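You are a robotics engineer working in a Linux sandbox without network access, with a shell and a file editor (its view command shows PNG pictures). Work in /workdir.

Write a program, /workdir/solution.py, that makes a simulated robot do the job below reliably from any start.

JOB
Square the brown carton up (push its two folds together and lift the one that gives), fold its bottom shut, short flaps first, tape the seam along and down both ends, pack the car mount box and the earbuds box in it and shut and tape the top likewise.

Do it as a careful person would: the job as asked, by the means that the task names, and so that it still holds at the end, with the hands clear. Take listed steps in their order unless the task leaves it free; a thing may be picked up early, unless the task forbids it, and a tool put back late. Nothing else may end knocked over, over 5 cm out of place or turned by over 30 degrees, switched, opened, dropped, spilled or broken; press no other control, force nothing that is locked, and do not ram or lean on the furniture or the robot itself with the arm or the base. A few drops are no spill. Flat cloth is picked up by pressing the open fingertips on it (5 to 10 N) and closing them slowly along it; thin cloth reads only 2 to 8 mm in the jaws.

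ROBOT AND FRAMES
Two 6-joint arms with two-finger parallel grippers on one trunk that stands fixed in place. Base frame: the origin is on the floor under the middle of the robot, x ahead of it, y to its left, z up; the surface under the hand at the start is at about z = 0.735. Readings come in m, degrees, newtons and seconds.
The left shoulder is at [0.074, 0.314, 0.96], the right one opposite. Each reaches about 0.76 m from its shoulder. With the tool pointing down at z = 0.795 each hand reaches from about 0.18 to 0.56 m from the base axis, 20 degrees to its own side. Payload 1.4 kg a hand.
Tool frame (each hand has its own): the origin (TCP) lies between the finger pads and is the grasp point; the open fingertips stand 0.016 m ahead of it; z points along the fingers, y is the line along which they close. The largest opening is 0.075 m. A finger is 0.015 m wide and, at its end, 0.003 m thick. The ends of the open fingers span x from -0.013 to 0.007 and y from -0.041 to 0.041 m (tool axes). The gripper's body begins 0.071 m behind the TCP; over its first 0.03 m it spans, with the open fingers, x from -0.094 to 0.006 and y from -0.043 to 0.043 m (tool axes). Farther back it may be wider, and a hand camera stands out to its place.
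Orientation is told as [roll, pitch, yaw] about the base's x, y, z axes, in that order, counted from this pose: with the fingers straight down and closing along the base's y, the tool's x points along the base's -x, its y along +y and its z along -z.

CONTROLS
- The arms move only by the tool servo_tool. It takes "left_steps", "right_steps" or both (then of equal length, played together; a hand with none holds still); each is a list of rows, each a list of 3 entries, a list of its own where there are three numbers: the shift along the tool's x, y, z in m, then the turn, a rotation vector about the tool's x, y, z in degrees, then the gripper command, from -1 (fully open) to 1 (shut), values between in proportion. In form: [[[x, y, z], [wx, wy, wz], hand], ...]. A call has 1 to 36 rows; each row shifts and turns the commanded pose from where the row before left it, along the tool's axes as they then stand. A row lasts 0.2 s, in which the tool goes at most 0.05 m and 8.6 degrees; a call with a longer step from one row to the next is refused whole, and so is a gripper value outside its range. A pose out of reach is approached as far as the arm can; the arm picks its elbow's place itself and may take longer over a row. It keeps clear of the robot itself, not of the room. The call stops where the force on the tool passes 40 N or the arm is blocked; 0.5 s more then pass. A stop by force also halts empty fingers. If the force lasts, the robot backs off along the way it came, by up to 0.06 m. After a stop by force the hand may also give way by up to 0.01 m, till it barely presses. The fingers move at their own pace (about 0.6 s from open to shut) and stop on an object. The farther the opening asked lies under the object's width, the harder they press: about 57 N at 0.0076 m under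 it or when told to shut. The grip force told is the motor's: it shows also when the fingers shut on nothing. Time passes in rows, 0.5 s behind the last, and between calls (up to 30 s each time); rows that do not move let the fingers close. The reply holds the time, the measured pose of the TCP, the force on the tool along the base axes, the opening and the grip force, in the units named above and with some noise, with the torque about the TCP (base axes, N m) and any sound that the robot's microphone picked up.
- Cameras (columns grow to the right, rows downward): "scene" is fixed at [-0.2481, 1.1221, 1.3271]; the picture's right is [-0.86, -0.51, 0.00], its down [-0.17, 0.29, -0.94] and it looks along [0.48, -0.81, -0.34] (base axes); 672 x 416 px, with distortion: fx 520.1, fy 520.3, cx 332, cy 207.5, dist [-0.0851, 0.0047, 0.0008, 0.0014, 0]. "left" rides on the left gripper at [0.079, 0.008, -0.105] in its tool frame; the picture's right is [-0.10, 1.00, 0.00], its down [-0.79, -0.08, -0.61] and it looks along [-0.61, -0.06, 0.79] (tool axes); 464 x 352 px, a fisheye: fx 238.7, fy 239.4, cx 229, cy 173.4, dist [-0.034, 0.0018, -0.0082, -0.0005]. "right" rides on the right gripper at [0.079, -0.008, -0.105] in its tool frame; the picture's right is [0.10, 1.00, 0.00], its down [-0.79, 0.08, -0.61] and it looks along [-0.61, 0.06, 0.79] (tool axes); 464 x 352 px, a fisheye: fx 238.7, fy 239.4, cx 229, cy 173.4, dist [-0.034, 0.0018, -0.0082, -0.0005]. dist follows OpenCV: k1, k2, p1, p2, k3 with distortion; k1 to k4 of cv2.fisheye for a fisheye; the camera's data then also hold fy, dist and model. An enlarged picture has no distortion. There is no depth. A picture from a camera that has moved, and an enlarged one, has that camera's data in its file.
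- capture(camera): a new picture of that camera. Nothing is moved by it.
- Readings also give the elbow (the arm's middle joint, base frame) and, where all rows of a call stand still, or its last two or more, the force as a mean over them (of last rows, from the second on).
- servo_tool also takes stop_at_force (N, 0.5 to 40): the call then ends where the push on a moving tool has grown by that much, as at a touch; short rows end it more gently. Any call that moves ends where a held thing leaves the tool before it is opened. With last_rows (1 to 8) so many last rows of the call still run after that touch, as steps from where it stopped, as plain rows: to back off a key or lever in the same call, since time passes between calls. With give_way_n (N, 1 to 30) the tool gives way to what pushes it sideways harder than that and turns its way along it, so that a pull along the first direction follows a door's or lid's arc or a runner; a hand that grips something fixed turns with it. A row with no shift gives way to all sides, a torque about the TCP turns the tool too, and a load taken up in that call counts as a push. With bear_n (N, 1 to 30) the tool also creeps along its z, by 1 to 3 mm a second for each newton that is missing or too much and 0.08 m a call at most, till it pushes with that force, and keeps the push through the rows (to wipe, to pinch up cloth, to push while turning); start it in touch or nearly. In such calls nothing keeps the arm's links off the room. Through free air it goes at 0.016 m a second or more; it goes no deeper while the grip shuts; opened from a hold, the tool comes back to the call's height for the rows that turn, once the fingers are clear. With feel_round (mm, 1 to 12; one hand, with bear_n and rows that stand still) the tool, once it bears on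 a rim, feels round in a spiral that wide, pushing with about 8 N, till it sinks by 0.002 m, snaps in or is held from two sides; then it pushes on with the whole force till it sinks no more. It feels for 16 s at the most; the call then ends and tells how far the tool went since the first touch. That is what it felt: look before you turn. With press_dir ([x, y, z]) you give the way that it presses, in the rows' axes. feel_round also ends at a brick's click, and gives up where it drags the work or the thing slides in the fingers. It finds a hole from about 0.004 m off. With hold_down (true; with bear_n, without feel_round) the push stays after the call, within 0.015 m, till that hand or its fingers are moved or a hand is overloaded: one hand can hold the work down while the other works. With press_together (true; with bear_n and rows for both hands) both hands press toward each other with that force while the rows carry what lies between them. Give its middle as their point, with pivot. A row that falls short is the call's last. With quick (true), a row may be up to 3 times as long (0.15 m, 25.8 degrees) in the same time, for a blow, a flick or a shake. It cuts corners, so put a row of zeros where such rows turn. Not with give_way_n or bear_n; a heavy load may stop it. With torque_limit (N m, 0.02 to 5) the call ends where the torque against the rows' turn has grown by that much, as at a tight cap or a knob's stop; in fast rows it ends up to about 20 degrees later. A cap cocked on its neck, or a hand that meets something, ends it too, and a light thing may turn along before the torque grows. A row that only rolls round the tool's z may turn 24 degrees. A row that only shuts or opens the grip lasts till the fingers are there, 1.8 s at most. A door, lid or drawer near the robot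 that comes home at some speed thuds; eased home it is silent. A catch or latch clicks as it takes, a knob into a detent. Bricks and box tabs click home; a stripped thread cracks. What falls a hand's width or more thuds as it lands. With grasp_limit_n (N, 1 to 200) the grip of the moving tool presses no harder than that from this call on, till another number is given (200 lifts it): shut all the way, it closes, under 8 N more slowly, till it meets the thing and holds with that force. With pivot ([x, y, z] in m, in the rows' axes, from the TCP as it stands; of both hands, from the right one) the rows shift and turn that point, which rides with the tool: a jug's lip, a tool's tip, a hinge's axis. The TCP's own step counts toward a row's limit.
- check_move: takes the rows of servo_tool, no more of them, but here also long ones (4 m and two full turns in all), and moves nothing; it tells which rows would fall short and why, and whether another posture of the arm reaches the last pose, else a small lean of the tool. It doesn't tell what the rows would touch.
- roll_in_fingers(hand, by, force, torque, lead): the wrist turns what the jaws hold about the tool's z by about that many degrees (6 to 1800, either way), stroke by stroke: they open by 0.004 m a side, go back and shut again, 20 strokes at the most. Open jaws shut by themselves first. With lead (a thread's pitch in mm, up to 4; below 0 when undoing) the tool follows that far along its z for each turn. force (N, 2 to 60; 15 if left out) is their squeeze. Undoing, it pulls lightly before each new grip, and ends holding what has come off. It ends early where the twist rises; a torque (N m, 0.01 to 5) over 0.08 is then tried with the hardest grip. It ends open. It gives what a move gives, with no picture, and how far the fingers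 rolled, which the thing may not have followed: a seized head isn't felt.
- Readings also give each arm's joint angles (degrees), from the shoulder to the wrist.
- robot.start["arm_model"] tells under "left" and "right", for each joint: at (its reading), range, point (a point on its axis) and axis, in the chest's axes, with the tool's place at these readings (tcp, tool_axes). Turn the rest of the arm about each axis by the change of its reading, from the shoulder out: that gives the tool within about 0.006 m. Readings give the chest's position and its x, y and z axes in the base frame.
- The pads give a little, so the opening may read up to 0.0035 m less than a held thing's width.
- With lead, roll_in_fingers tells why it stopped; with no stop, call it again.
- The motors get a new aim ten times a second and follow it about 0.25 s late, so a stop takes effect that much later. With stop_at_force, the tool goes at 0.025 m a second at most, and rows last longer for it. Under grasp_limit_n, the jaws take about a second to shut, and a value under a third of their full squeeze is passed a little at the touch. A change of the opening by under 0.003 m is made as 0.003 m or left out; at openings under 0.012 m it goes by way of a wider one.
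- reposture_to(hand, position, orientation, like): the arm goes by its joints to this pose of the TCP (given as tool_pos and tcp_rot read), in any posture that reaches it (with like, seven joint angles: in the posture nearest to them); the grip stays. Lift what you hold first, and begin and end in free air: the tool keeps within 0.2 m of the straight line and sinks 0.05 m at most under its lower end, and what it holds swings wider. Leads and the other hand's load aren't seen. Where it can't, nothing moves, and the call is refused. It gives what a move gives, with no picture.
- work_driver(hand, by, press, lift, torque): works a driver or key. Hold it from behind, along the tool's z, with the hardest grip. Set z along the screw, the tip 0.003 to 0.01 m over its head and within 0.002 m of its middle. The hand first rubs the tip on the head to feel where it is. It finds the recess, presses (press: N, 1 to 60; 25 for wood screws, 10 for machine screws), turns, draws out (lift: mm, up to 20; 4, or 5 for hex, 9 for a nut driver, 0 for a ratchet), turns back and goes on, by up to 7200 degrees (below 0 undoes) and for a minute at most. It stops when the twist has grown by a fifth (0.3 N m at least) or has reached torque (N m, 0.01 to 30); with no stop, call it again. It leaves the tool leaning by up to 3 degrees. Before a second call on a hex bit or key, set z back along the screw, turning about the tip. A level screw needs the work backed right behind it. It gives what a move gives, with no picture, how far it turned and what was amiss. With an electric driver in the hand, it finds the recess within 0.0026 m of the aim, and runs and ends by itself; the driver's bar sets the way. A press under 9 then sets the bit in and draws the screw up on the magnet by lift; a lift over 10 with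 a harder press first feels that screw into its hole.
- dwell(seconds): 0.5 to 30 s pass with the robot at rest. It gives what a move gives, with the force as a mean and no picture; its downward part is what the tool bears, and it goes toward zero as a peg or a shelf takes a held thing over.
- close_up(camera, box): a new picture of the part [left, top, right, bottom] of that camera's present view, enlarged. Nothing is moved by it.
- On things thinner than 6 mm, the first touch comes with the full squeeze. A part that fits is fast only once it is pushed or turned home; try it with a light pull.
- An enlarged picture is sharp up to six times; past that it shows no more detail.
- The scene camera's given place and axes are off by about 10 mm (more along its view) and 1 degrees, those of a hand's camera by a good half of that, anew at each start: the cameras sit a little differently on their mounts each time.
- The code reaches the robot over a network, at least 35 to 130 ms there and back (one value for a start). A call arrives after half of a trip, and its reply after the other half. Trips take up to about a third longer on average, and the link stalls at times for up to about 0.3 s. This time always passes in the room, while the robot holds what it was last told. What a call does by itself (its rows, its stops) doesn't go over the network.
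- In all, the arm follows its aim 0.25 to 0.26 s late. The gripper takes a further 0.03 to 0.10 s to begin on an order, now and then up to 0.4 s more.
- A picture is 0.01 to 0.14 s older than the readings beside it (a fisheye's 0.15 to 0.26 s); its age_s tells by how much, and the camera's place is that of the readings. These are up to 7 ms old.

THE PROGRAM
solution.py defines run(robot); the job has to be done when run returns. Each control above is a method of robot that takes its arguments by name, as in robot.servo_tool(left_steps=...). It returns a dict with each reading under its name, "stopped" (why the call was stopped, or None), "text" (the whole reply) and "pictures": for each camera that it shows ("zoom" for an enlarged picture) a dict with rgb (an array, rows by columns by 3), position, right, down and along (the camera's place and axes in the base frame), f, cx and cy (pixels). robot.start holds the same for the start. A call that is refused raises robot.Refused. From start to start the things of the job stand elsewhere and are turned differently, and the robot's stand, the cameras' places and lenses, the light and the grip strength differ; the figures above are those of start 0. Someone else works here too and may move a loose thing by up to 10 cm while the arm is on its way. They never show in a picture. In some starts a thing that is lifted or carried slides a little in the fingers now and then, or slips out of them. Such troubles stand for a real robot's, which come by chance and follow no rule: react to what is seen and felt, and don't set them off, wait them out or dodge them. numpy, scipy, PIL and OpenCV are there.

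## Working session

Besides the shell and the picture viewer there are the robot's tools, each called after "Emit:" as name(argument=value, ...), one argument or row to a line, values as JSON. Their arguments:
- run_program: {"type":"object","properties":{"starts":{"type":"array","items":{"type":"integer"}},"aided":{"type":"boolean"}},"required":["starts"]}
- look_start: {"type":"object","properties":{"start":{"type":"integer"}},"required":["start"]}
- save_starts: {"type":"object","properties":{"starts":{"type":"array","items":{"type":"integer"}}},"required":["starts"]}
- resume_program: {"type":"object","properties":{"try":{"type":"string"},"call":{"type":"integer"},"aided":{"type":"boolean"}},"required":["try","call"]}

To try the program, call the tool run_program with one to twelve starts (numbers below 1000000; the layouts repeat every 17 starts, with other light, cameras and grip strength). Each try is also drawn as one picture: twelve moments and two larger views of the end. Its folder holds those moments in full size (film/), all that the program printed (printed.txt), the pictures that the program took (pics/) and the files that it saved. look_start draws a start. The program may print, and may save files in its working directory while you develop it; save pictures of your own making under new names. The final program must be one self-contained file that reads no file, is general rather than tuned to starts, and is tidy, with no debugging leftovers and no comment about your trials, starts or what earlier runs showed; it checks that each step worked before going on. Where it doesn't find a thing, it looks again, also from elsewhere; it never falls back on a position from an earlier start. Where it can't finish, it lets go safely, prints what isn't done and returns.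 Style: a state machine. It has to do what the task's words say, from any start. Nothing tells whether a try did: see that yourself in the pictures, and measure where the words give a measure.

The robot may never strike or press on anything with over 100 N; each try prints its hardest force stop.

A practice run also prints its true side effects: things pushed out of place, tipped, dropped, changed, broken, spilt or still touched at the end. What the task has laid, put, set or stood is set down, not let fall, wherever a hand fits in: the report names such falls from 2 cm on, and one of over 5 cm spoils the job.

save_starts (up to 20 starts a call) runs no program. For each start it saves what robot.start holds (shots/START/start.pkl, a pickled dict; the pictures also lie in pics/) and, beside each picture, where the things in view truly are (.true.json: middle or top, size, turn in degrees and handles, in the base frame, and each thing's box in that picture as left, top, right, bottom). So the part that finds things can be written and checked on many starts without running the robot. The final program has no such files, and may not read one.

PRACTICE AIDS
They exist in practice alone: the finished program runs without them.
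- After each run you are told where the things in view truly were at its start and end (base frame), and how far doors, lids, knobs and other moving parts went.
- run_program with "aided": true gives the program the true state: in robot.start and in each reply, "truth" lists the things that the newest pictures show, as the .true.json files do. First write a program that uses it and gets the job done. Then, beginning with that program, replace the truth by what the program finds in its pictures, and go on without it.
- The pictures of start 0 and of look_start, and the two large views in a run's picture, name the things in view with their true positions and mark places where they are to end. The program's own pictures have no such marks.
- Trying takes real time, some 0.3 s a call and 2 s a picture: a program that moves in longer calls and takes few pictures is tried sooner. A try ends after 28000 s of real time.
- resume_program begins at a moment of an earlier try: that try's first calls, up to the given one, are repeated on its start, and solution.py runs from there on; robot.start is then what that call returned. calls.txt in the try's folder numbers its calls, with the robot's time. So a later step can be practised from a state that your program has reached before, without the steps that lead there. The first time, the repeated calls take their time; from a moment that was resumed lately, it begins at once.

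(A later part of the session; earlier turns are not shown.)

Emit:
run_program(
  starts=[12,14,17,18,19,20,24,25,26,27,30,33],
  aided=true,
)

```text
start 12: the program ran to its end; ended at 699 s after 468 calls; force stops 0; side effects: none; picture: runs/093_start12/film.png
truly, at the start (base frame, m): brown carton middle [0.327, -0.257, 0.743], turned -14.0 degrees; car mount box middle [0.261, 0.039, 0.765], turned 18.0 degrees; brown carton inside top [0.316, -0.3, 0.819], turned -14.0 degrees; earbuds box middle [0.416, -0.012, 0.757], turned -47.0 degrees; brown carton left bottom flap middle [0.272, -0.331, 0.749], turned to 0.0 degrees (shut 90.0, open 0.0); brown carton front bottom flap middle [0.305, -0.343, 0.743], turned to 0.0 degrees (shut 90.0, open 0.0); brown carton left wall middle [0.293, -0.249, 0.749], turned to 2.0 degrees (shut 90.0, open 0.0); packing board middle [0.387, -0.32, 0.738], turned -89.0 degrees; brown carton left top flap middle [0.313, -0.166, 0.749], turned to 0.0 degrees (shut 90.0, open 0.0); brown carton front top flap middle [0.348, -0.171, 0.743], turned to 0.0 degrees (shut 90.0, open 0.0); short pink lead middle [0.418, 0.488, 0.737]; brown carton back bottom flap middle [0.451, -0.38, 0.752], turned to 0.0 degrees (shut 90.0, open 0.0); brown carton back wall middle [0.472, -0.293, 0.752], turned to 178.0 degrees (shut 90.0, open 0.0); narrow pink plug middle [0.502, 0.469, 0.739], turned -90.0 degrees; brown carton back top flap middle [0.494, -0.207, 0.752], turned to 0.0 degrees (shut 90.0, open 0.0); wide pink plug middle [0.501, 0.509, 0.739], turned -90.0 degrees
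truly, at the end (base frame, m): brown carton middle [0.322, 0.023, 0.793], turned 90.0 degrees; car mount box middle [0.296, 0.219, 0.759], turned 90.0 degrees; brown carton inside top [0.399, 0.023, 0.749], turned 90.0 degrees; earbuds box middle [0.428, 0.217, 0.751], turned -91.0 degrees; brown carton right top flap middle [0.398, 0.138, 0.878], turned to 1.2 degrees (shut 90.0, open 0.0); packing board middle [0.387, -0.32, 0.738], turned -89.0 degrees; brown carton left top flap middle [0.4, -0.085, 0.878], turned to 0.7 degrees (shut 90.0, open 0.0); brown carton right wall middle [0.398, 0.138, 0.793], turned to 87.5 degrees (shut 90.0, open 0.0); brown carton left wall middle [0.4, -0.085, 0.793], turned to 87.5 degrees (shut 90.0, open 0.0); brown carton front top flap middle [0.323, 0.023, 0.882], turned to 1.1 degrees (shut 90.0, open 0.0); brown carton right bottom flap middle [0.4, 0.1, 0.75], turned to 94.4 degrees (shut 90.0, open 0.0); short pink lead middle [0.418, 0.488, 0.737]; brown carton back top flap middle [0.476, 0.03, 0.882], turned to -0.5 degrees (shut 90.0, open 0.0); narrow pink plug middle [0.502, 0.469, 0.739], turned -90.0 degrees; brown carton left bottom flap middle [0.398, -0.048, 0.753], turned to 98.9 degrees (shut 90.0, open 0.0); wide pink plug middle [0.501, 0.509, 0.739], turned -90.0 degrees
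truly, parts that move: brown carton left bottom flap turns from 90 (shut) to 0 (open) degrees: 0 at the start, 0 to 168.3 on the way, 98.9 at the end; brown carton front bottom flap turns from 90 (shut) to 0 (open) degrees: 0 at the start, -0.6 to 90.6 on the way, 90.5 at the end; brown carton left wall turns from 90 (shut) to 0 (open) degrees: 2 at the start, 2 to 135 on the way, 87.5 at the end; brown carton left top flap turns from 90 (shut) to 0 (open) degrees: 0 at the start, 0 to 0.9 on the way, 0.7 at the end; brown carton front top flap turns from 90 (shut) to 0 (open) degrees: 0 at the start, -3 to 9.6 on the way, 1.1 at the end; brown carton back bottom flap turns from 90 (shut) to 0 (open) degrees: 0 at the start, -14.6 to 91.3 on the way, 90.4 at the end; brown carton back wall turns from 90 (shut) to 0 (open) degrees: 178 at the start, 45 to 178 on the way, 92.5 at the end; brown carton back top flap turns from 90 (shut) to 0 (open) degrees: 0 at the start, -13.2 to 9.5 on the way, -0.5 at the end

start 14: the program ran to its end; ended at 735 s after 470 calls; force stops 1, the hardest at 45 N; side effects: none; picture: runs/093_start14/film.png
truly, at the start (base frame, m): brown carton middle [0.368, -0.108, 0.743], turned -85.0 degrees; car mount box middle [0.334, 0.151, 0.765], turned -102.0 degrees; brown carton inside top [0.323, -0.111, 0.819], turned -85.0 degrees; earbuds box middle [0.473, 0.083, 0.757], turned 105.0 degrees; brown carton left bottom flap middle [0.28, -0.08, 0.749], turned to 0.0 degrees (shut 90.0, open 0.0); brown carton front bottom flap middle [0.279, -0.115, 0.743], turned to 0.0 degrees (shut 90.0, open 0.0); brown carton left wall middle [0.365, -0.073, 0.749], turned to 2.0 degrees (shut 90.0, open 0.0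); brown carton back bottom flap middle [0.292, -0.265, 0.752], turned to 0.0 degrees (shut 90.0, open 0.0); brown carton back wall middle [0.38, -0.257, 0.752], turned to 178.0 degrees (shut 90.0, open 0.0); brown carton left top flap middle [0.449, -0.066, 0.749], turned to 0.0 degrees (shut 90.0, open 0.0); brown carton front top flap middle [0.456, -0.1, 0.743], turned to 0.0 degrees (shut 90.0, open 0.0); packing board middle [0.435, -0.246, 0.738], turned -91.0 degrees; brown carton back top flap middle [0.469, -0.25, 0.752], turned to 0.0 degrees (shut 90.0, open 0.0); short pink lead middle [0.468, 0.538, 0.737]; short blue lead middle [0.468, 0.623, 0.737]; narrow pink plug middle [0.552, 0.519, 0.739], turned -90.0 degrees
truly, at the end (base frame, m): brown carton middle [0.404, 0.174, 0.793], turned 71.0 degrees; car mount box middle [0.495, 0.135, 0.769], turned -109.0 degrees; brown carton inside top [0.476, 0.149, 0.749], turned 71.0 degrees; earbuds box middle [0.512, 0.141, 0.809], turned 71.0 degrees; brown carton front top flap middle [0.403, 0.174, 0.882], turned to -1.3 degrees (shut 90.0, open 0.0); brown carton right top flap middle [0.513, 0.254, 0.878], turned to 0.1 degrees (shut 90.0, open 0.0); brown carton right wall middle [0.513, 0.254, 0.793], turned to 90.4 degrees (shut 90.0, open 0.0); packing board middle [0.435, -0.245, 0.738], turned -91.0 degrees; brown carton right bottom flap middle [0.5, 0.219, 0.752], turned to 98.4 degrees (shut 90.0, open 0.0); brown carton left top flap middle [0.443, 0.052, 0.877], turned to 15.6 degrees (shut 90.0, open 0.0); brown carton front bottom flap middle [0.44, 0.162, 0.743], turned to 90.8 degrees (shut 90.0, open 0.0); brown carton back top flap middle [0.55, 0.123, 0.882], turned to -1.2 degrees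 (shut 90.0, open 0.0); brown carton left wall middle [0.44, 0.043, 0.793], turned to 90.4 degrees (shut 90.0, open 0.0); brown carton back wall middle [0.549, 0.123, 0.793], turned to 89.6 degrees (shut 90.0, open 0.0); brown carton back bottom flap middle [0.513, 0.135, 0.743], turned to 90.6 degrees (shut 90.0, open 0.0); brown carton left bottom flap middle [0.453, 0.078, 0.751], turned to 97.2 degrees (shut 90.0, open 0.0)
truly, parts that move: brown carton left bottom flap turns from 90 (shut) to 0 (open) degrees: 0 at the start, 0 to 166.4 on the way, 97.2 at the end; brown carton front bottom flap turns from 90 (shut) to 0 (open) degrees: 0 at the start, -0.2 to 91.1 on the way, 90.8 at the end; brown carton left wall turns from 90 (shut) to 0 (open) degrees: 2 at the start, 2 to 135 on the way, 90.4 at the end; brown carton back bottom flap turns from 90 (shut) to 0 (open) degrees: 0 at the start, -13.3 to 91.3 on the way, 90.6 at the end; brown carton back wall turns from 90 (shut) to 0 (open) degrees: 178 at the start, 45 to 178 on the way, 89.6 at the end; brown carton left top flap turns from 90 (shut) to 0 (open) degrees: 0 at the start, 0 to 33.3 on the way, 15.6 at the end; brown carton front top flap turns from 90 (shut) to 0 (open) degrees: 0 at the start, -4.7 to 9.2 on the way, -1.3 at the end; brown carton back top flap turns from 90 (shut) to 0 (open) degrees: 0 at the start, -10.3 to 9.6 on the way, -1.2 at the end

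start 17: the program ran to its end; ended at 806 s after 527 calls; force stops 0; side effects: none; picture: runs/093_start17/film.png
truly, at the start (base frame, m): brown carton middle [0.435, -0.01, 0.743], turned -90.0 degrees; car mount box middle [0.335, 0.273, 0.765], turned -138.0 degrees; brown carton inside top [0.39, -0.01, 0.819], turned -90.0 degrees; earbuds box middle [0.555, 0.281, 0.757], turned 176.0 degrees; red tape gun middle [0.479, -0.436, 0.77], turned 10.0 degrees; brown carton right bottom flap middle [0.35, -0.195, 0.745], turned to -0.0 degrees (shut 90.0, open 0.0); brown carton back bottom flap middle [0.346, -0.16, 0.752], turned to 0.0 degrees (shut 90.0, open 0.0); brown carton back wall middle [0.435, -0.16, 0.752], turned to 178.0 degrees (shut 90.0, open 0.0); brown carton back top flap middle [0.524, -0.16, 0.752], turned to 0.0 degrees (shut 90.0, open 0.0); short pink lead middle [0.518, 0.689, 0.737]
truly, at the end (base frame, m): brown carton middle [0.3, 0.032, 0.793], turned 90.0 degrees; car mount box middle [0.323, 0.282, 0.765], turned -90.0 degrees; brown carton inside top [0.377, 0.033, 0.749], turned 90.0 degrees; earbuds box middle [0.555, 0.281, 0.757], turned 176.0 degrees; brown carton right top flap middle [0.377, 0.144, 0.878], turned to 0.3 degrees (shut 90.0, open 0.0); brown carton left top flap middle [0.378, -0.079, 0.878], turned to 1.0 degrees (shut 90.0, open 0.0); brown carton right wall middle [0.377, 0.144, 0.793], turned to 90.0 degrees (shut 90.0, open 0.0); brown carton left wall middle [0.378, -0.079, 0.793], turned to 90.0 degrees (shut 90.0, open 0.0); brown carton front top flap middle [0.301, 0.032, 0.882], turned to 1.0 degrees (shut 90.0, open 0.0); brown carton right bottom flap middle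 [0.377, 0.107, 0.754], turned to 101.4 degrees (shut 90.0, open 0.0); red tape gun middle [0.482, -0.434, 0.77], turned 10.0 degrees; brown carton back top flap middle [0.454, 0.032, 0.882], turned to -0.4 degrees (shut 90.0, open 0.0); brown carton left bottom flap middle [0.378, -0.042, 0.754], turned to 100.8 degrees (shut 90.0, open 0.0); brown carton back wall middle [0.454, 0.032, 0.793], turned to 90.0 degrees (shut 90.0, open 0.0); packing board middle [0.485, -0.085, 0.738], turned -90.0 degrees; brown carton front bottom flap middle [0.339, 0.032, 0.743], turned to 91.0 degrees (shut 90.0, open 0.0)
truly, parts that move: brown carton right bottom flap turns from 90 (shut) to 0 (open) degrees: -0 at the start, -0.1 to 168.6 on the way, 101.4 at the end; brown carton back bottom flap turns from 90 (shut) to 0 (open) degrees: 0 at the start, -15 to 91.3 on the way, 91 at the end; brown carton back wall turns from 90 (shut) to 0 (open) degrees: 178 at the start, 45 to 178 on the way, 90 at the end; brown carton back top flap turns from 90 (shut) to 0 (open) degrees: 0 at the start, -9.8 to 8.9 on the way, -0.4 at the end; brown carton front top flap turns from 90 (shut) to 0 (open) degrees: 0 at the start, -3.3 to 9.1 on the way, 1 at the end; brown carton left top flap turns from 90 (shut) to 0 (open) degrees: 0 at the start, 0 to 1.7 on the way, 1 at the end; brown carton left wall turns from 90 (shut) to 0 (open) degrees: 2 at the start, 2 to 135 on the way, 90 at the end; brown carton front bottom flap turns from 90 (shut) to 0 (open) degrees: 0 at the start, -0.5 to 91.2 on the way, 91 at the end

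start 18: the program ran to its end; ended at 731 s after 490 calls; force stops 0; side effects: none; picture: runs/093_start18/film.png
truly, at the start (base frame, m): brown carton middle [0.494, -0.053, 0.743], turned -80.0 degrees; car mount box middle [0.368, 0.131, 0.765], turned 159.0 degrees; brown carton inside top [0.45, -0.06, 0.819], turned -80.0 degrees; earbuds box middle [0.564, 0.207, 0.757], turned -107.0 degrees; brown carton front bottom flap middle [0.407, -0.068, 0.743], turned to 0.0 degrees (shut 90.0, open 0.0); brown carton left bottom flap middle [0.405, -0.033, 0.749], turned to 0.0 degrees (shut 90.0, open 0.0); brown carton back bottom flap middle [0.432, -0.216, 0.752], turned to 0.0 degrees (shut 90.0, open 0.0); brown carton left wall middle [0.488, -0.018, 0.749], turned to 2.0 degrees (shut 90.0, open 0.0); brown carton back wall middle [0.52, -0.201, 0.752], turned to 178.0 degrees (shut 90.0, open 0.0); short pink lead middle [0.569, 0.638, 0.737]; packing board middle [0.543, -0.145, 0.738], turned -90.0 degrees; short blue lead middle [0.569, 0.723, 0.737]; brown carton left top flap middle [0.572, -0.004, 0.749], turned to 0.0 degrees (shut 90.0, open 0.0); brown carton front top flap middle [0.582, -0.038, 0.743], turned to 0.0 degrees (shut 90.0, open 0.0); brown carton back top flap middle [0.607, -0.186, 0.752], turned to 0.0 degrees (shut 90.0, open 0.0); narrow pink plug middle [0.652, 0.619, 0.739], turned -90.0 degrees
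truly, at the end (base frame, m): brown carton middle [0.322, 0.032, 0.793], turned 90.0 degrees; car mount box middle [0.373, 0.227, 0.765], turned -90.0 degrees; earbuds box middle [0.551, 0.229, 0.757], turned 179.0 degrees; brown carton right top flap middle [0.398, 0.143, 0.878], turned to 0.0 degrees (shut 90.0, open 0.0); brown carton left top flap middle [0.399, -0.08, 0.878], turned to 1.0 degrees (shut 90.0, open 0.0); brown carton right wall middle [0.398, 0.143, 0.793], turned to 90.6 degrees (shut 90.0, open 0.0); brown carton left wall middle [0.399, -0.08, 0.793], turned to 90.6 degrees (shut 90.0, open 0.0); brown carton front top flap middle [0.323, 0.032, 0.882], turned to 1.1 degrees (shut 90.0, open 0.0); brown carton right bottom flap middle [0.398, 0.106, 0.753], turned to 99.6 degrees (shut 90.0, open 0.0); brown carton back top flap middle [0.476, 0.031, 0.882], turned to -0.8 degrees (shut 90.0, open 0.0); brown carton left bottom flap middle [0.399, -0.043, 0.753], turned to 99.0 degrees (shut 90.0, open 0.0); packing board middle [0.543, -0.145, 0.738], turned -90.0 degrees; brown carton back wall middle [0.476, 0.031, 0.793], turned to 89.4 degrees (shut 90.0, open 0.0); red tape gun middle [0.531, -0.496, 0.77], turned 11.0 degrees; brown carton front bottom flap middle [0.36, 0.032, 0.743], turned to 90.8 degrees (shut 90.0, open 0.0)
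truly, parts that move: brown carton front bottom flap turns from 90 (shut) to 0 (open) degrees: 0 at the start, -0.1 to 90.9 on the way, 90.8 at the end; brown carton left bottom flap turns from 90 (shut) to 0 (open) degrees: 0 at the start, 0 to 168 on the way, 99 at the end; brown carton back bottom flap turns from 90 (shut) to 0 (open) degrees: 0 at the start, -14.4 to 91 on the way, 90.8 at the end; brown carton left wall turns from 90 (shut) to 0 (open) degrees: 2 at the start, 2 to 135 on the way, 90.6 at the end; brown carton back wall turns from 90 (shut) to 0 (open) degrees: 178 at the start, 45 to 178 on the way, 89.4 at the end; brown carton left top flap turns from 90 (shut) to 0 (open) degrees: 0 at the start, 0 to 2.7 on the way, 1 at the end; brown carton front top flap turns from 90 (shut) to 0 (open) degrees: 0 at the start, -1.2 to 9.1 on the way, 1.1 at the end; brown carton back top flap turns from 90 (shut) to 0 (open) degrees: 0 at the start, -12 to 8.5 on the way, -0.8 at the end

start 19: the program ran to its end; ended at 697 s after 470 calls; force stops 0; side effects: none; picture: runs/093_start19/film.png
truly, at the start (base frame, m): brown carton middle [0.44, -0.005, 0.743], turned -91.0 degrees; car mount box middle [0.344, 0.224, 0.765], turned 51.0 degrees; brown carton inside top [0.395, -0.004, 0.819], turned -91.0 degrees; earbuds box middle [0.566, 0.289, 0.757], turned 146.0 degrees; red tape gun middle [0.478, -0.431, 0.77], turned 9.0 degrees; brown carton right bottom flap middle [0.352, -0.188, 0.745], turned to -0.0 degrees (shut 90.0, open 0.0); brown carton back bottom flap middle [0.349, -0.153, 0.752], turned to 0.0 degrees (shut 90.0, open 0.0); brown carton left bottom flap middle [0.355, 0.032, 0.749], turned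 to 0.0 degrees (shut 90.0, open 0.0); brown carton back wall middle [0.438, -0.155, 0.752], turned to 178.0 degrees (shut 90.0, open 0.0); brown carton left wall middle [0.44, 0.03, 0.749], turned to 2.0 degrees (shut 90.0, open 0.0); brown carton front bottom flap middle [0.351, -0.003, 0.743], turned to 0.0 degrees (shut 90.0, open 0.0); brown carton back top flap middle [0.527, -0.156, 0.752], turned to 0.0 degrees (shut 90.0, open 0.0); brown carton left top flap middle [0.525, 0.029, 0.749], turned to 0.0 degrees (shut 90.0, open 0.0); brown carton front top flap middle [0.529, -0.006, 0.743], turned to 0.0 degrees (shut 90.0, open 0.0); packing board middle [0.489, -0.08, 0.738], turned -91.0 degrees
truly, at the end (base frame, m): brown carton middle [0.316, 0.014, 0.793], turned 90.0 degrees; car mount box middle [0.34, 0.264, 0.765], turned 90.0 degrees; earbuds box middle [0.547, 0.292, 0.757], turned 0.0 degrees; brown carton right top flap middle [0.393, 0.126, 0.878], turned to 0.0 degrees (shut 90.0, open 0.0); brown carton left top flap middle [0.392, -0.097, 0.878], turned to 1.0 degrees (shut 90.0, open 0.0); brown carton right wall middle [0.393, 0.126, 0.793], turned to 89.9 degrees (shut 90.0, open 0.0); brown carton left wall middle [0.392, -0.098, 0.793], turned to 89.9 degrees (shut 90.0, open 0.0); red tape gun middle [0.483, -0.429, 0.77], turned 10.0 degrees; brown carton front top flap middle [0.317, 0.014, 0.882], turned to 1.1 degrees (shut 90.0, open 0.0); brown carton right bottom flap middle [0.393, 0.088, 0.754], turned to 100.7 degrees (shut 90.0, open 0.0); brown carton back top flap middle [0.47, 0.014, 0.882], turned to -0.1 degrees (shut 90.0, open 0.0); brown carton left bottom flap middle [0.393, -0.06, 0.754], turned to 100.7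 degrees (shut 90.0, open 0.0); packing board middle [0.489, -0.08, 0.738], turned -91.0 degrees; brown carton back wall middle [0.47, 0.014, 0.793], turned to 90.1 degrees (shut 90.0, open 0.0); brown carton front bottom flap middle [0.354, 0.014, 0.743], turned to 91.0 degrees (shut 90.0, open 0.0)
truly, parts that move: brown carton right bottom flap turns from 90 (shut) to 0 (open) degrees: -0 at the start, -0 to 168.3 on the way, 100.7 at the end; brown carton back bottom flap turns from 90 (shut) to 0 (open) degrees: 0 at the start, -15.6 to 91.2 on the way, 91 at the end; brown carton left bottom flap turns from 90 (shut) to 0 (open) degrees: 0 at the start, 0 to 167.3 on the way, 100.7 at the end; brown carton back wall turns from 90 (shut) to 0 (open) degrees: 178 at the start, 45 to 178 on the way, 90.1 at the end; brown carton left wall turns from 90 (shut) to 0 (open) degrees: 2 at the start, 2 to 135 on the way, 89.9 at the end; brown carton front bottom flap turns from 90 (shut) to 0 (open) degrees: 0 at the start, 0 to 91.1 on the way, 91 at the end; brown carton back top flap turns from 90 (shut) to 0 (open) degrees: 0 at the start, -12.1 to 9.3 on the way, -0.1 at the end; brown carton left top flap turns from 90 (shut) to 0 (open) degrees: 0 at the start, 0 to 2 on the way, 1 at the end

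start 20: the program ran to its end; ended at 890 s after 616 calls; force stops 0; side effects: none; picture: runs/093_start20/film.png
truly, at the start (base frame, m): brown carton middle [0.328, -0.148, 0.743], turned -90.0 degrees; car mount box middle [0.257, 0.044, 0.765], turned -131.0 degrees; brown carton inside top [0.284, -0.148, 0.819], turned -90.0 degrees; earbuds box middle [0.46, 0.151, 0.757], turned 121.0 degrees; brown carton back wall middle [0.329, -0.298, 0.752], turned to 178.0 degrees (shut 90.0, open 0.0); packing board middle [0.378, -0.223, 0.738], turned -90.0 degrees; brown carton left wall middle [0.328, -0.113, 0.749], turned to 2.0 degrees (shut 90.0, open 0.0); brown carton back top flap middle [0.417, -0.297, 0.752], turned to 0.0 degrees (shut 90.0, open 0.0); brown carton front top flap middle [0.417, -0.148, 0.743], turned to 0.0 degrees (shut 90.0, open 0.0); brown carton back bottom flap middle [0.24, -0.298, 0.752], turned to 0.0 degrees (shut 90.0, open 0.0); brown carton front bottom flap middle [0.24, -0.148, 0.743], turned to 0.0 degrees (shut 90.0, open 0.0); brown carton left top flap middle [0.413, -0.112, 0.749], turned to 0.0 degrees (shut 90.0, open 0.0); brown carton left bottom flap middle [0.243, -0.113, 0.749], turned to 0.0 degrees (shut 90.0, open 0.0); short pink lead middle [0.419, 0.588, 0.737]; narrow pink plug middle [0.502, 0.569, 0.739], turned -90.0 degrees; short blue lead middle [0.419, 0.673, 0.737]
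truly, at the end (base frame, m): brown carton middle [0.31, -0.002, 0.793], turned 85.0 degrees; car mount box middle [0.368, -0.012, 0.769], turned -97.0 degrees; earbuds box middle [0.371, -0.006, 0.809], turned 85.0 degrees; brown carton left top flap middle [0.376, -0.12, 0.878], turned to 1.0 degrees (shut 90.0, open 0.0); brown carton right top flap middle [0.396, 0.09, 0.876], turned to 18.1 degrees (shut 90.0, open 0.0); packing board middle [0.379, -0.223, 0.738], turned -90.0 degrees; brown carton left wall middle [0.375, -0.121, 0.793], turned to 90.2 degrees (shut 90.0, open 0.0); brown carton right wall middle [0.397, 0.102, 0.793], turned to 90.2 degrees (shut 90.0, open 0.0); brown carton front top flap middle [0.309, -0.002, 0.882], turned to -1.4 degrees (shut 90.0, open 0.0); brown carton left bottom flap middle [0.379, -0.083, 0.752], turned to 97.7 degrees (shut 90.0, open 0.0); brown carton back top flap middle [0.462, -0.017, 0.882], turned to 1.5 degrees (shut 90.0, open 0.0); brown carton right bottom flap middle [0.393, 0.064, 0.752], turned to 98.0 degrees (shut 90.0, open 0.0); red tape gun middle [0.37, -0.571, 0.77], turned 11.0 degrees; brown carton back wall middle [0.463, -0.017, 0.793], turned to 89.8 degrees (shut 90.0, open 0.0); brown carton front bottom flap middle [0.348, -0.006, 0.743], turned to 90.7 degrees (shut 90.0, open 0.0); short pink lead middle [0.419, 0.588, 0.737]
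truly, parts that move: brown carton back wall turns from 90 (shut) to 0 (open) degrees: 178 at the start, 45 to 178 on the way, 89.8 at the end; brown carton left wall turns from 90 (shut) to 0 (open) degrees: 2 at the start, 2 to 135 on the way, 90.2 at the end; brown carton back top flap turns from 90 (shut) to 0 (open) degrees: 0 at the start, -12.7 to 9 on the way, 1.5 at the end; brown carton front top flap turns from 90 (shut) to 0 (open) degrees: 0 at the start, -2.3 to 9.8 on the way, -1.4 at the end; brown carton back bottom flap turns from 90 (shut) to 0 (open) degrees: 0 at the start, -14.1 to 91.3 on the way, 90.6 at the end; brown carton front bottom flap turns from 90 (shut) to 0 (open) degrees: 0 at the start, 0 to 91 on the way, 90.7 at the end; brown carton left top flap turns from 90 (shut) to 0 (open) degrees: 0 at the start, 0 to 1.7 on the way, 1 at the end; brown carton left bottom flap turns from 90 (shut) to 0 (open) degrees: 0 at the start, 0 to 166.4 on the way, 97.7 at the end

start 24: the program ran to its end; ended at 655 s after 437 calls; force stops 0; side effects: mount box was dropped, not set down; car mount box was let fall 27 cm into its place; picture: runs/093_start24/film.png
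truly, at the start (base frame, m): car mount box middle [0.583, 0.193, 0.765], turned 132.0 degrees; brown carton inside top [0.441, -0.017, 0.819], turned -90.0 degrees; earbuds box middle [0.436, 0.303, 0.757], turned 115.0 degrees; brown carton back bottom flap middle [0.398, -0.167, 0.752], turned to 0.0 degrees (shut 90.0, open 0.0); brown carton front bottom flap middle [0.397, -0.017, 0.743], turned to 0.0 degrees (shut 90.0, open 0.0); brown carton left bottom flap middle [0.401, 0.018, 0.749], turned to 0.0 degrees (shut 90.0, open 0.0); brown carton back wall middle [0.487, -0.167, 0.752], turned to 178.0 degrees (shut 90.0, open 0.0); brown carton left wall middle [0.486, 0.018, 0.749], turned to 2.0 degrees (shut 90.0, open 0.0); packing board middle [0.536, -0.091, 0.738], turned -90.0 degrees; brown carton back top flap middle [0.576, -0.166, 0.752], turned to 0.0 degrees (shut 90.0, open 0.0); brown carton front top flap middle [0.575, -0.016, 0.743], turned to 0.0 degrees (shut 90.0, open 0.0); brown carton left top flap middle [0.571, 0.019, 0.749], turned to 0.0 degrees (shut 90.0, open 0.0); red tape gun middle [0.533, -0.442, 0.77], turned 10.0 degrees
truly, at the end (base frame, m): brown carton middle [0.316, 0.023, 0.793], turned 89.0 degrees; car mount box middle [0.371, 0.209, 0.768], turned 160.0 degrees; brown carton inside top [0.393, 0.022, 0.749], turned 89.0 degrees; earbuds box middle [0.44, 0.306, 0.757], turned 114.0 degrees; brown carton right top flap middle [0.395, 0.134, 0.878], turned to 0.0 degrees (shut 90.0, open 0.0); brown carton left top flap middle [0.392, -0.089, 0.878], turned to 1.0 degrees (shut 90.0, open 0.0); brown carton right wall middle [0.395, 0.134, 0.793], turned to 89.6 degrees (shut 90.0, open 0.0); brown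 carton left wall middle [0.392, -0.09, 0.793], turned to 89.6 degrees (shut 90.0, open 0.0); brown carton front top flap middle [0.317, 0.023, 0.882], turned to 1.0 degrees (shut 90.0, open 0.0); brown carton right bottom flap middle [0.394, 0.096, 0.753], turned to 99.5 degrees (shut 90.0, open 0.0); brown carton back top flap middle [0.47, 0.021, 0.882], turned to -0.5 degrees (shut 90.0, open 0.0); red tape gun middle [0.536, -0.442, 0.77], turned 12.0 degrees; brown carton left bottom flap middle [0.392, -0.052, 0.753], turned to 100.1 degrees (shut 90.0, open 0.0); brown carton back wall middle [0.47, 0.021, 0.793], turned to 90.4 degrees (shut 90.0, open 0.0); brown carton front bottom flap middle [0.355, 0.022, 0.743], turned to 90.9 degrees (shut 90.0, open 0.0); packing board middle [0.537, -0.091, 0.738], turned -90.0 degrees
truly, parts that move: brown carton back bottom flap turns from 90 (shut) to 0 (open) degrees: 0 at the start, -15 to 91.2 on the way, 90.9 at the end; brown carton front bottom flap turns from 90 (shut) to 0 (open) degrees: 0 at the start, -0.1 to 91 on the way, 90.9 at the end; brown carton left bottom flap turns from 90 (shut) to 0 (open) degrees: 0 at the start, 0 to 166.8 on the way, 100.1 at the end; brown carton back wall turns from 90 (shut) to 0 (open) degrees: 178 at the start, 45 to 178 on the way, 90.4 at the end; brown carton left wall turns from 90 (shut) to 0 (open) degrees: 2 at the start, 2 to 135 on the way, 89.6 at the end; brown carton back top flap turns from 90 (shut) to 0 (open) degrees: 0 at the start, -12.9 to 9.8 on the way, -0.5 at the end; brown carton front top flap turns from 90 (shut) to 0 (open) degrees: 0 at the start, -4.2 to 10.1 on the way, 1 at the end; brown carton left top flap turns from 90 (shut)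 to 0 (open) degrees: 0 at the start, 0 to 1.4 on the way, 1 at the end

start 25: the program ran to its end; ended at 777 s after 549 calls; force stops 0; side effects: none; picture: runs/093_start25/film.png
truly, at the start (base frame, m): brown carton middle [0.475, 0.018, 0.743], turned -83.0 degrees; car mount box middle [0.473, 0.197, 0.765], turned -72.0 degrees; brown carton inside top [0.431, 0.012, 0.819], turned -83.0 degrees; earbuds box middle [0.594, 0.204, 0.757], turned 74.0 degrees; brown carton back bottom flap middle [0.405, -0.142, 0.752], turned to 0.0 degrees (shut 90.0, open 0.0); brown carton front bottom flap middle [0.387, 0.007, 0.743], turned to 0.0 degrees (shut 90.0, open 0.0); brown carton left bottom flap middle [0.386, 0.042, 0.749], turned to 0.0 degrees (shut 90.0, open 0.0); brown carton back wall middle [0.493, -0.131, 0.752], turned to 178.0 degrees (shut 90.0, open 0.0); brown carton left wall middle [0.471, 0.053, 0.749], turned to 2.0 degrees (shut 90.0, open 0.0); packing board middle [0.531, -0.126, 0.738], turned -89.0 degrees; brown carton back top flap middle [0.581, -0.121, 0.752], turned to 0.0 degrees (shut 90.0, open 0.0); brown carton front top flap middle [0.563, 0.028, 0.743], turned to 0.0 degrees (shut 90.0, open 0.0); brown carton left top flap middle [0.555, 0.063, 0.749], turned to 0.0 degrees (shut 90.0, open 0.0)
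truly, at the end (base frame, m): brown carton middle [0.311, 0.032, 0.793], turned 91.0 degrees; car mount box middle [0.417, 0.242, 0.765], turned -92.0 degrees; brown carton inside top [0.387, 0.034, 0.749], turned 91.0 degrees; earbuds box middle [0.516, 0.396, 0.751], turned 91.0 degrees; brown carton right top flap middle [0.385, 0.146, 0.878], turned to 0.0 degrees (shut 90.0, open 0.0); brown carton left top flap middle [0.39, -0.076, 0.878], turned to 1.0 degrees (shut 90.0, open 0.0); brown carton right wall middle [0.385, 0.147, 0.793], turned to 89.2 degrees (shut 90.0, open 0.0); brown carton left wall middle [0.39, -0.077, 0.793], turned to 89.2 degrees (shut 90.0, open 0.0); brown carton front top flap middle [0.311, 0.032, 0.882], turned to 1.0 degrees (shut 90.0, open 0.0); brown carton right bottom flap middle [0.386, 0.109, 0.753], turned to 99.3 degrees (shut 90.0, open 0.0); brown carton back top flap middle [0.465, 0.037, 0.882], turned to -0.4 degrees (shut 90.0, open 0.0); brown carton left bottom flap middle [0.389, -0.039, 0.753], turned to 99.5 degrees (shut 90.0, open 0.0); packing board middle [0.531, -0.126, 0.738], turned -89.0 degrees; red tape gun middle [0.541, -0.474, 0.77], turned 11.0 degrees; brown carton back wall middle [0.464, 0.037, 0.793], turned to 90.8 degrees (shut 90.0, open 0.0); brown carton front bottom flap middle [0.349, 0.033, 0.743], turned to 90.8 degrees (shut 90.0, open 0.0)
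truly, parts that move: brown carton back bottom flap turns from 90 (shut) to 0 (open) degrees: 0 at the start, -15.1 to 91.2 on the way, 90.8 at the end; brown carton front bottom flap turns from 90 (shut) to 0 (open) degrees: 0 at the start, -0.5 to 90.9 on the way, 90.8 at the end; brown carton left bottom flap turns from 90 (shut) to 0 (open) degrees: 0 at the start, 0 to 166.8 on the way, 99.5 at the end; brown carton back wall turns from 90 (shut) to 0 (open) degrees: 178 at the start, 45 to 178 on the way, 90.8 at the end; brown carton left wall turns from 90 (shut) to 0 (open) degrees: 2 at the start, 2 to 135 on the way, 89.2 at the end; brown carton back top flap turns from 90 (shut) to 0 (open) degrees: 0 at the start, -14.1 to 8.9 on the way, -0.4 at the end; brown carton front top flap turns from 90 (shut) to 0 (open) degrees: 0 at the start, -3.4 to 8.6 on the way, 1 at the end; brown carton left top flap turns from 90 (shut) to 0 (open) degrees: 0 at the start, 0 to 3.7 on the way, 1 at the end

start 26: the program ran to its end; ended at 726 s after 472 calls; force stops 0; side effects: none; picture: runs/093_start26/film.png
truly, at the start (base frame, m): brown carton middle [0.363, -0.016, 0.743], turned -76.0 degrees; car mount box middle [0.369, 0.296, 0.765], turned 50.0 degrees; brown carton inside top [0.32, -0.027, 0.819], turned -76.0 degrees; earbuds box middle [0.487, 0.193, 0.757], turned -43.0 degrees; brown carton left bottom flap middle [0.272, -0.003, 0.749], turned to 0.0 degrees (shut 90.0, open 0.0); brown carton front bottom flap middle [0.277, -0.038, 0.743], turned to 0.0 degrees (shut 90.0, open 0.0); brown carton left wall middle [0.354, 0.018, 0.749], turned to 2.0 degrees (shut 90.0, open 0.0); brown carton back bottom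 flap middle [0.314, -0.184, 0.752], turned to 0.0 degrees (shut 90.0, open 0.0); brown carton back wall middle [0.4, -0.161, 0.752], turned to 178.0 degrees (shut 90.0, open 0.0); brown carton left top flap middle [0.436, 0.039, 0.749], turned to 0.0 degrees (shut 90.0, open 0.0); packing board middle [0.432, -0.097, 0.738], turned -90.0 degrees; brown carton front top flap middle [0.449, 0.006, 0.743], turned to 0.0 degrees (shut 90.0, open 0.0); brown carton back top flap middle [0.486, -0.139, 0.752], turned to 0.0 degrees (shut 90.0, open 0.0); short pink lead middle [0.468, 0.688, 0.737]; short blue lead middle [0.468, 0.773, 0.737]; narrow pink plug middle [0.552, 0.669, 0.739], turned -90.0 degrees
truly, at the end (base frame, m): brown carton middle [0.304, 0.019, 0.793], turned 90.0 degrees; car mount box middle [0.365, 0.014, 0.769], turned 88.0 degrees; earbuds box middle [0.371, 0.019, 0.809], turned -89.0 degrees; brown carton right top flap middle [0.381, 0.13, 0.878], turned to 0.0 degrees (shut 90.0, open 0.0); brown carton left top flap middle [0.381, -0.093, 0.878], turned to 1.0 degrees (shut 90.0, open 0.0); brown carton right wall middle [0.381, 0.13, 0.793], turned to 90.4 degrees (shut 90.0, open 0.0); red tape gun middle [0.441, -0.444, 0.77], turned 11.0 degrees; brown carton left wall middle [0.381, -0.093, 0.793], turned to 90.4 degrees (shut 90.0, open 0.0); brown carton front top flap middle [0.304, 0.019, 0.882], turned to -0.7 degrees (shut 90.0, open 0.0); brown carton back top flap middle [0.458, 0.018, 0.882], turned to -0.1 degrees (shut 90.0, open 0.0); packing board middle [0.432, -0.097, 0.738], turned -90.0 degrees; brown carton back wall middle [0.458, 0.018, 0.793], turned to 89.6 degrees (shut 90.0, open 0.0); brown carton front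 bottom flap middle [0.342, 0.019, 0.743], turned to 90.9 degrees (shut 90.0, open 0.0); brown carton back bottom flap middle [0.42, 0.018, 0.743], turned to 90.8 degrees (shut 90.0, open 0.0)
truly, parts that move: brown carton left bottom flap turns from 90 (shut) to 0 (open) degrees: 0 at the start, 0 to 166.1 on the way, 98.2 at the end; brown carton front bottom flap turns from 90 (shut) to 0 (open) degrees: 0 at the start, -0.6 to 91.1 on the way, 90.9 at the end; brown carton left wall turns from 90 (shut) to 0 (open) degrees: 2 at the start, 2 to 135 on the way, 90.4 at the end; brown carton back bottom flap turns from 90 (shut) to 0 (open) degrees: 0 at the start, -14.7 to 91.3 on the way, 90.8 at the end; brown carton back wall turns from 90 (shut) to 0 (open) degrees: 178 at the start, 45 to 178 on the way, 89.6 at the end; brown carton left top flap turns from 90 (shut) to 0 (open) degrees: 0 at the start, 0 to 1.9 on the way, 1 at the end; brown carton front top flap turns from 90 (shut) to 0 (open) degrees: 0 at the start, -2.1 to 9.3 on the way, -0.7 at the end; brown carton back top flap turns from 90 (shut) to 0 (open) degrees: 0 at the start, -12.6 to 9.4 on the way, -0.1 at the end

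start 27: the program ran to its end; ended at 1016 s after 642 calls; force stops 0; side effects: none; picture: runs/093_start27/film.png
truly, at the start (base frame, m): brown carton middle [0.321, -0.188, 0.743], turned -11.0 degrees; car mount box middle [0.289, 0.134, 0.765], turned -74.0 degrees; brown carton inside top [0.312, -0.231, 0.819], turned -11.0 degrees; earbuds box middle [0.412, 0.028, 0.757], turned -9.0 degrees; brown carton left bottom flap middle [0.27, -0.264, 0.749], turned to 0.0 degrees (shut 90.0, open 0.0); brown carton front bottom flap middle [0.304, -0.275, 0.743], turned to 0.0 degrees (shut 90.0, open 0.0); packing board middle [0.381, -0.247, 0.738], turned -90.0 degrees; brown carton left wall middle [0.286, -0.181, 0.749], turned to 2.0 degrees (shut 90.0, open 0.0); brown carton back bottom flap middle [0.451, -0.303, 0.752], turned to 0.0 degrees (shut 90.0, open 0.0); short pink lead middle [0.419, 0.538, 0.737]; brown carton back wall middle [0.468, -0.216, 0.752], turned to 178.0 degrees (shut 90.0, open 0.0); brown carton left top flap middle [0.302, -0.098, 0.749], turned to 0.0 degrees (shut 90.0, open 0.0); brown carton front top flap middle [0.337, -0.1, 0.743], turned to 0.0 degrees (shut 90.0, open 0.0); narrow pink plug middle [0.502, 0.519, 0.739], turned -90.0 degrees; brown carton back top flap middle [0.485, -0.129, 0.752], turned to 0.0 degrees (shut 90.0, open 0.0); short blue lead middle [0.419, 0.623, 0.737]
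truly, at the end (base frame, m): brown carton middle [0.504, 0.007, 0.793], turned -85.0 degrees; packing board middle [0.381, -0.247, 0.738], turned -90.0 degrees; brown carton left wall middle [0.417, 0.112, 0.793], turned to 89.9 degrees (shut 90.0, open 0.0); brown carton right wall middle [0.437, -0.111, 0.793], turned to 89.9 degrees (shut 90.0, open 0.0); brown carton right top flap middle [0.434, -0.074, 0.831], turned to 103.1 degrees (shut 90.0, open 0.0); brown carton left top flap middle [0.421, 0.075, 0.832], turned to 102.9 degrees (shut 90.0, open 0.0); brown carton back top flap middle [0.389, -0.003, 0.843], turned to 91.1 degrees (shut 90.0, open 0.0); brown carton back wall middle [0.351, -0.006, 0.793], turned to 90.1 degrees (shut 90.0, open 0.0); short pink lead middle [0.419, 0.538, 0.737]; brown carton front top flap middle [0.466, 0.004, 0.843], turned to 91.1 degrees (shut 90.0, open 0.0); red tape gun middle [0.372, -0.594, 0.77], turned 11.0 degrees; narrow pink plug middle [0.502, 0.519, 0.739], turned -90.0 degrees; brown carton back bottom flap middle [0.389, -0.003, 0.743], turned to 90.0 degrees (shut 90.0, open 0.0); wide pink plug middle [0.501, 0.559, 0.739], turned -90.0 degrees; brown carton front bottom flap middle [0.466, 0.004, 0.743], turned to 90.2 degrees (shut 90.0, open 0.0); short blue lead middle [0.419, 0.623, 0.737]
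truly, parts that move: brown carton left bottom flap turns from 90 (shut) to 0 (open) degrees: 0 at the start, 0 to 167.7 on the way, 97.9 at the end; brown carton front bottom flap turns from 90 (shut) to 0 (open) degrees: 0 at the start, -0.5 to 91.1 on the way, 90.2 at the end; brown carton left wall turns from 90 (shut) to 0 (open) degrees: 2 at the start, 2 to 135 on the way, 89.9 at the end; brown carton back bottom flap turns from 90 (shut) to 0 (open) degrees: 0 at the start, -15.1 to 91.3 on the way, 90 at the end; brown carton back wall turns from 90 (shut) to 0 (open) degrees: 178 at the start, 45 to 178 on the way, 90.1 at the end; brown carton left top flap turns from 90 (shut) to 0 (open) degrees: 0 at the start, 0 to 168.4 on the way, 102.9 at the end; brown carton front top flap turns from 90 (shut) to 0 (open) degrees: 0 at the start, -5.4 to 91.2 on the way, 91.1 at the end; brown carton back top flap turns from 90 (shut) to 0 (open) degrees: 0 at the start, -12.4 to 91.2 on the way, 91.1 at the end

start 30: the program ran to its end; ended at 386 s after 207 calls; force stops 0; side effects: none; picture: runs/093_start30/film.png
truly, at the start (base frame, m): brown carton middle [0.487, -0.161, 0.743], turned -89.0 degrees; car mount box middle [0.374, 0.132, 0.765], turned -52.0 degrees; brown carton inside top [0.443, -0.162, 0.819], turned -89.0 degrees; earbuds box middle [0.58, 0.041, 0.757], turned -157.0 degrees; brown carton back bottom flap middle [0.4, -0.312, 0.752], turned to 0.0 degrees (shut 90.0, open 0.0); brown carton front bottom flap middle [0.399, -0.162, 0.743], turned to 0.0 degrees (shut 90.0, open 0.0); brown carton left bottom flap middle [0.402, -0.127, 0.749], turned to 0.0 degrees (shut 90.0, open 0.0); brown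 carton back wall middle [0.489, -0.311, 0.752], turned to 178.0 degrees (shut 90.0, open 0.0); brown carton left wall middle [0.487, -0.126, 0.749], turned to 2.0 degrees (shut 90.0, open 0.0); packing board middle [0.538, -0.236, 0.738], turned -89.0 degrees; brown carton back top flap middle [0.578, -0.31, 0.752], turned to 0.0 degrees (shut 90.0, open 0.0); brown carton front top flap middle [0.576, -0.16, 0.743], turned to 0.0 degrees (shut 90.0, open 0.0); brown carton left top flap middle [0.572, -0.125, 0.749], turned to 0.0 degrees (shut 90.0, open 0.0)
truly, at the end (base frame, m): brown carton middle [0.387, -0.054, 0.867], turned -78.0 degrees; car mount box middle [0.452, 0.221, 0.765], turned -91.0 degrees; brown carton inside top [0.462, -0.038, 0.912], turned -78.0 degrees; earbuds box middle [0.346, 0.301, 0.751], turned -90.0 degrees; brown carton right wall middle [0.487, -0.15, 0.867], turned to 87.4 degrees (shut 90.0, open 0.0); brown carton right bottom flap middle [0.481, -0.114, 0.906], turned to 102.2 degrees (shut 90.0, open 0.0); brown carton front bottom flap middle [0.387, -0.054, 0.956], turned to 0.1 degrees (shut 90.0, open 0.0); brown carton left wall middle [0.439, 0.068, 0.867], turned to 87.4 degrees (shut 90.0, open 0.0); brown carton right top flap middle [0.487, -0.15, 0.783], turned to 0.0 degrees (shut 90.0, open 0.0); brown carton left bottom flap middle [0.445, 0.031, 0.907], turned to 100.9 degrees (shut 90.0, open 0.0); packing board middle [0.538, -0.236, 0.738], turned -89.0 degrees; brown carton front top flap middle [0.388, -0.054, 0.779], turned to 0.7 degrees (shut 90.0, open 0.0); brown carton back bottom flap middle [0.517, -0.033, 0.949], turned to 36.3 degrees (shut 90.0, open 0.0); brown carton left top flap middle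 [0.439, 0.067, 0.783], turned to 1.2 degrees (shut 90.0, open 0.0); brown carton back wall middle [0.539, -0.028, 0.867], turned to 92.6 degrees (shut 90.0, open 0.0); brown carton back top flap middle [0.538, -0.028, 0.779], turned to 1.8 degrees (shut 90.0, open 0.0)
truly, parts that move: brown carton back bottom flap turns from 90 (shut) to 0 (open) degrees: 0 at the start, -14.1 to 68.3 on the way, 36.3 at the end; brown carton front bottom flap turns from 90 (shut) to 0 (open) degrees: 0 at the start, 0 to 1.2 on the way, 0.1 at the end; brown carton left bottom flap turns from 90 (shut) to 0 (open) degrees: 0 at the start, 0 to 166.9 on the way, 100.9 at the end; brown carton back wall turns from 90 (shut) to 0 (open) degrees: 178 at the start, 45 to 178 on the way, 92.6 at the end; brown carton left wall turns from 90 (shut) to 0 (open) degrees: 2 at the start, 2 to 135 on the way, 87.4 at the end; brown carton back top flap turns from 90 (shut) to 0 (open) degrees: 0 at the start, 0 to 4.4 on the way, 1.8 at the end; brown carton front top flap turns from 90 (shut) to 0 (open) degrees: 0 at the start, -0.1 to 10 on the way, 0.7 at the end; brown carton left top flap turns from 90 (shut) to 0 (open) degrees: 0 at the start, 0 to 1.9 on the way, 1.2 at the end

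start 33: the program ran to its end; ended at 745 s after 501 calls; force stops 0; side effects: none; picture: runs/093_start33/film.png
truly, at the start (base frame, m): brown carton middle [0.378, -0.057, 0.743], turned -30.0 degrees; car mount box middle [0.293, 0.186, 0.765], turned 4.0 degrees; brown carton inside top [0.356, -0.095, 0.819], turned -30.0 degrees; earbuds box middle [0.478, 0.186, 0.757], turned -22.0 degrees; brown carton front bottom flap middle [0.334, -0.134, 0.743], turned to 0.0 degrees (shut 90.0, open 0.0); brown carton left bottom flap middle [0.305, -0.113, 0.749], turned to 0.0 degrees (shut 90.0, open 0.0); packing board middle [0.425, -0.178, 0.738], turned -90.0 degrees; brown carton back bottom flap middle [0.464, -0.208, 0.752], turned to 0.0 degrees (shut 90.0, open 0.0); brown carton left wall middle [0.347, -0.039, 0.749], turned to 2.0 degrees (shut 90.0, open 0.0); brown carton back wall middle [0.508, -0.13, 0.752], turned to 178.0 degrees (shut 90.0, open 0.0); short pink lead middle [0.469, 0.638, 0.737]; brown carton left top flap middle [0.389, 0.035, 0.749], turned to 0.0 degrees (shut 90.0, open 0.0); brown carton front top flap middle [0.421, 0.021, 0.743], turned to 0.0 degrees (shut 90.0, open 0.0); brown carton back top flap middle [0.552, -0.053, 0.752], turned to 0.0 degrees (shut 90.0, open 0.0); short blue lead middle [0.469, 0.723, 0.737]; brown carton right top flap middle [0.58, -0.074, 0.745], turned to -0.0 degrees (shut 90.0, open 0.0)
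truly, at the end (base frame, m): brown carton middle [0.288, -0.072, 0.793], turned 74.0 degrees; car mount box middle [0.349, -0.093, 0.769], turned 73.0 degrees; earbuds box middle [0.351, -0.087, 0.809], turned -105.0 degrees; brown carton left top flap middle [0.33, -0.201, 0.878], turned to 1.0 degrees (shut 90.0, open 0.0); brown carton left wall middle [0.33, -0.202, 0.793], turned to 90.7 degrees (shut 90.0, open 0.0); brown carton back top flap middle [0.435, -0.117, 0.882], turned to -1.1 degrees (shut 90.0, open 0.0); brown carton front top flap middle [0.288, -0.072, 0.882], turned to -0.2 degrees (shut 90.0, open 0.0); brown carton left bottom flap middle [0.341, -0.166, 0.752], turned to 98.1 degrees (shut 90.0, open 0.0); brown carton back wall middle [0.435, -0.117, 0.793], turned to 89.3 degrees (shut 90.0, open 0.0); packing board middle [0.425, -0.178, 0.738], turned -90.0 degrees; brown carton back bottom flap middle [0.398, -0.106, 0.743], turned to 90.5 degrees (shut 90.0, open 0.0); brown carton front bottom flap middle [0.325, -0.083, 0.743], turned to 90.7 degrees (shut 90.0, open 0.0); brown carton right top flap middle [0.389, 0.0, 0.876], turned to 20.5 degrees (shut 90.0, open 0.0); red tape gun middle [0.417, -0.529, 0.77], turned 11.0 degrees; brown carton right wall middle [0.393, 0.013, 0.793], turned to 90.7 degrees (shut 90.0, open 0.0); brown carton right bottom flap middle [0.382, -0.023, 0.752], turned to 98.0 degrees (shut 90.0, open 0.0)
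truly, parts that move: brown carton front bottom flap turns from 90 (shut) to 0 (open) degrees: 0 at the start, 0 to 90.9 on the way, 90.7 at the end; brown carton left bottom flap turns from 90 (shut) to 0 (open) degrees: 0 at the start, 0 to 167.3 on the way, 98.1 at the end; brown carton back bottom flap turns from 90 (shut) to 0 (open) degrees: 0 at the start, -14.4 to 91.1 on the way, 90.5 at the end; brown carton left wall turns from 90 (shut) to 0 (open) degrees: 2 at the start, 2 to 135 on the way, 90.7 at the end; brown carton back wall turns from 90 (shut) to 0 (open) degrees: 178 at the start, 45 to 178 on the way, 89.3 at the end; brown carton left top flap turns from 90 (shut) to 0 (open) degrees: 0 at the start, 0 to 2.8 on the way, 1 at the end; brown carton front top flap turns from 90 (shut) to 0 (open) degrees: 0 at the start, -3.2 to 9.4 on the way, -0.2 at the end; brown carton back top flap turns from 90 (shut) to 0 (open) degrees: 0 at the start, -11.5 to 8.6 on the way, -1.1 at the end
```

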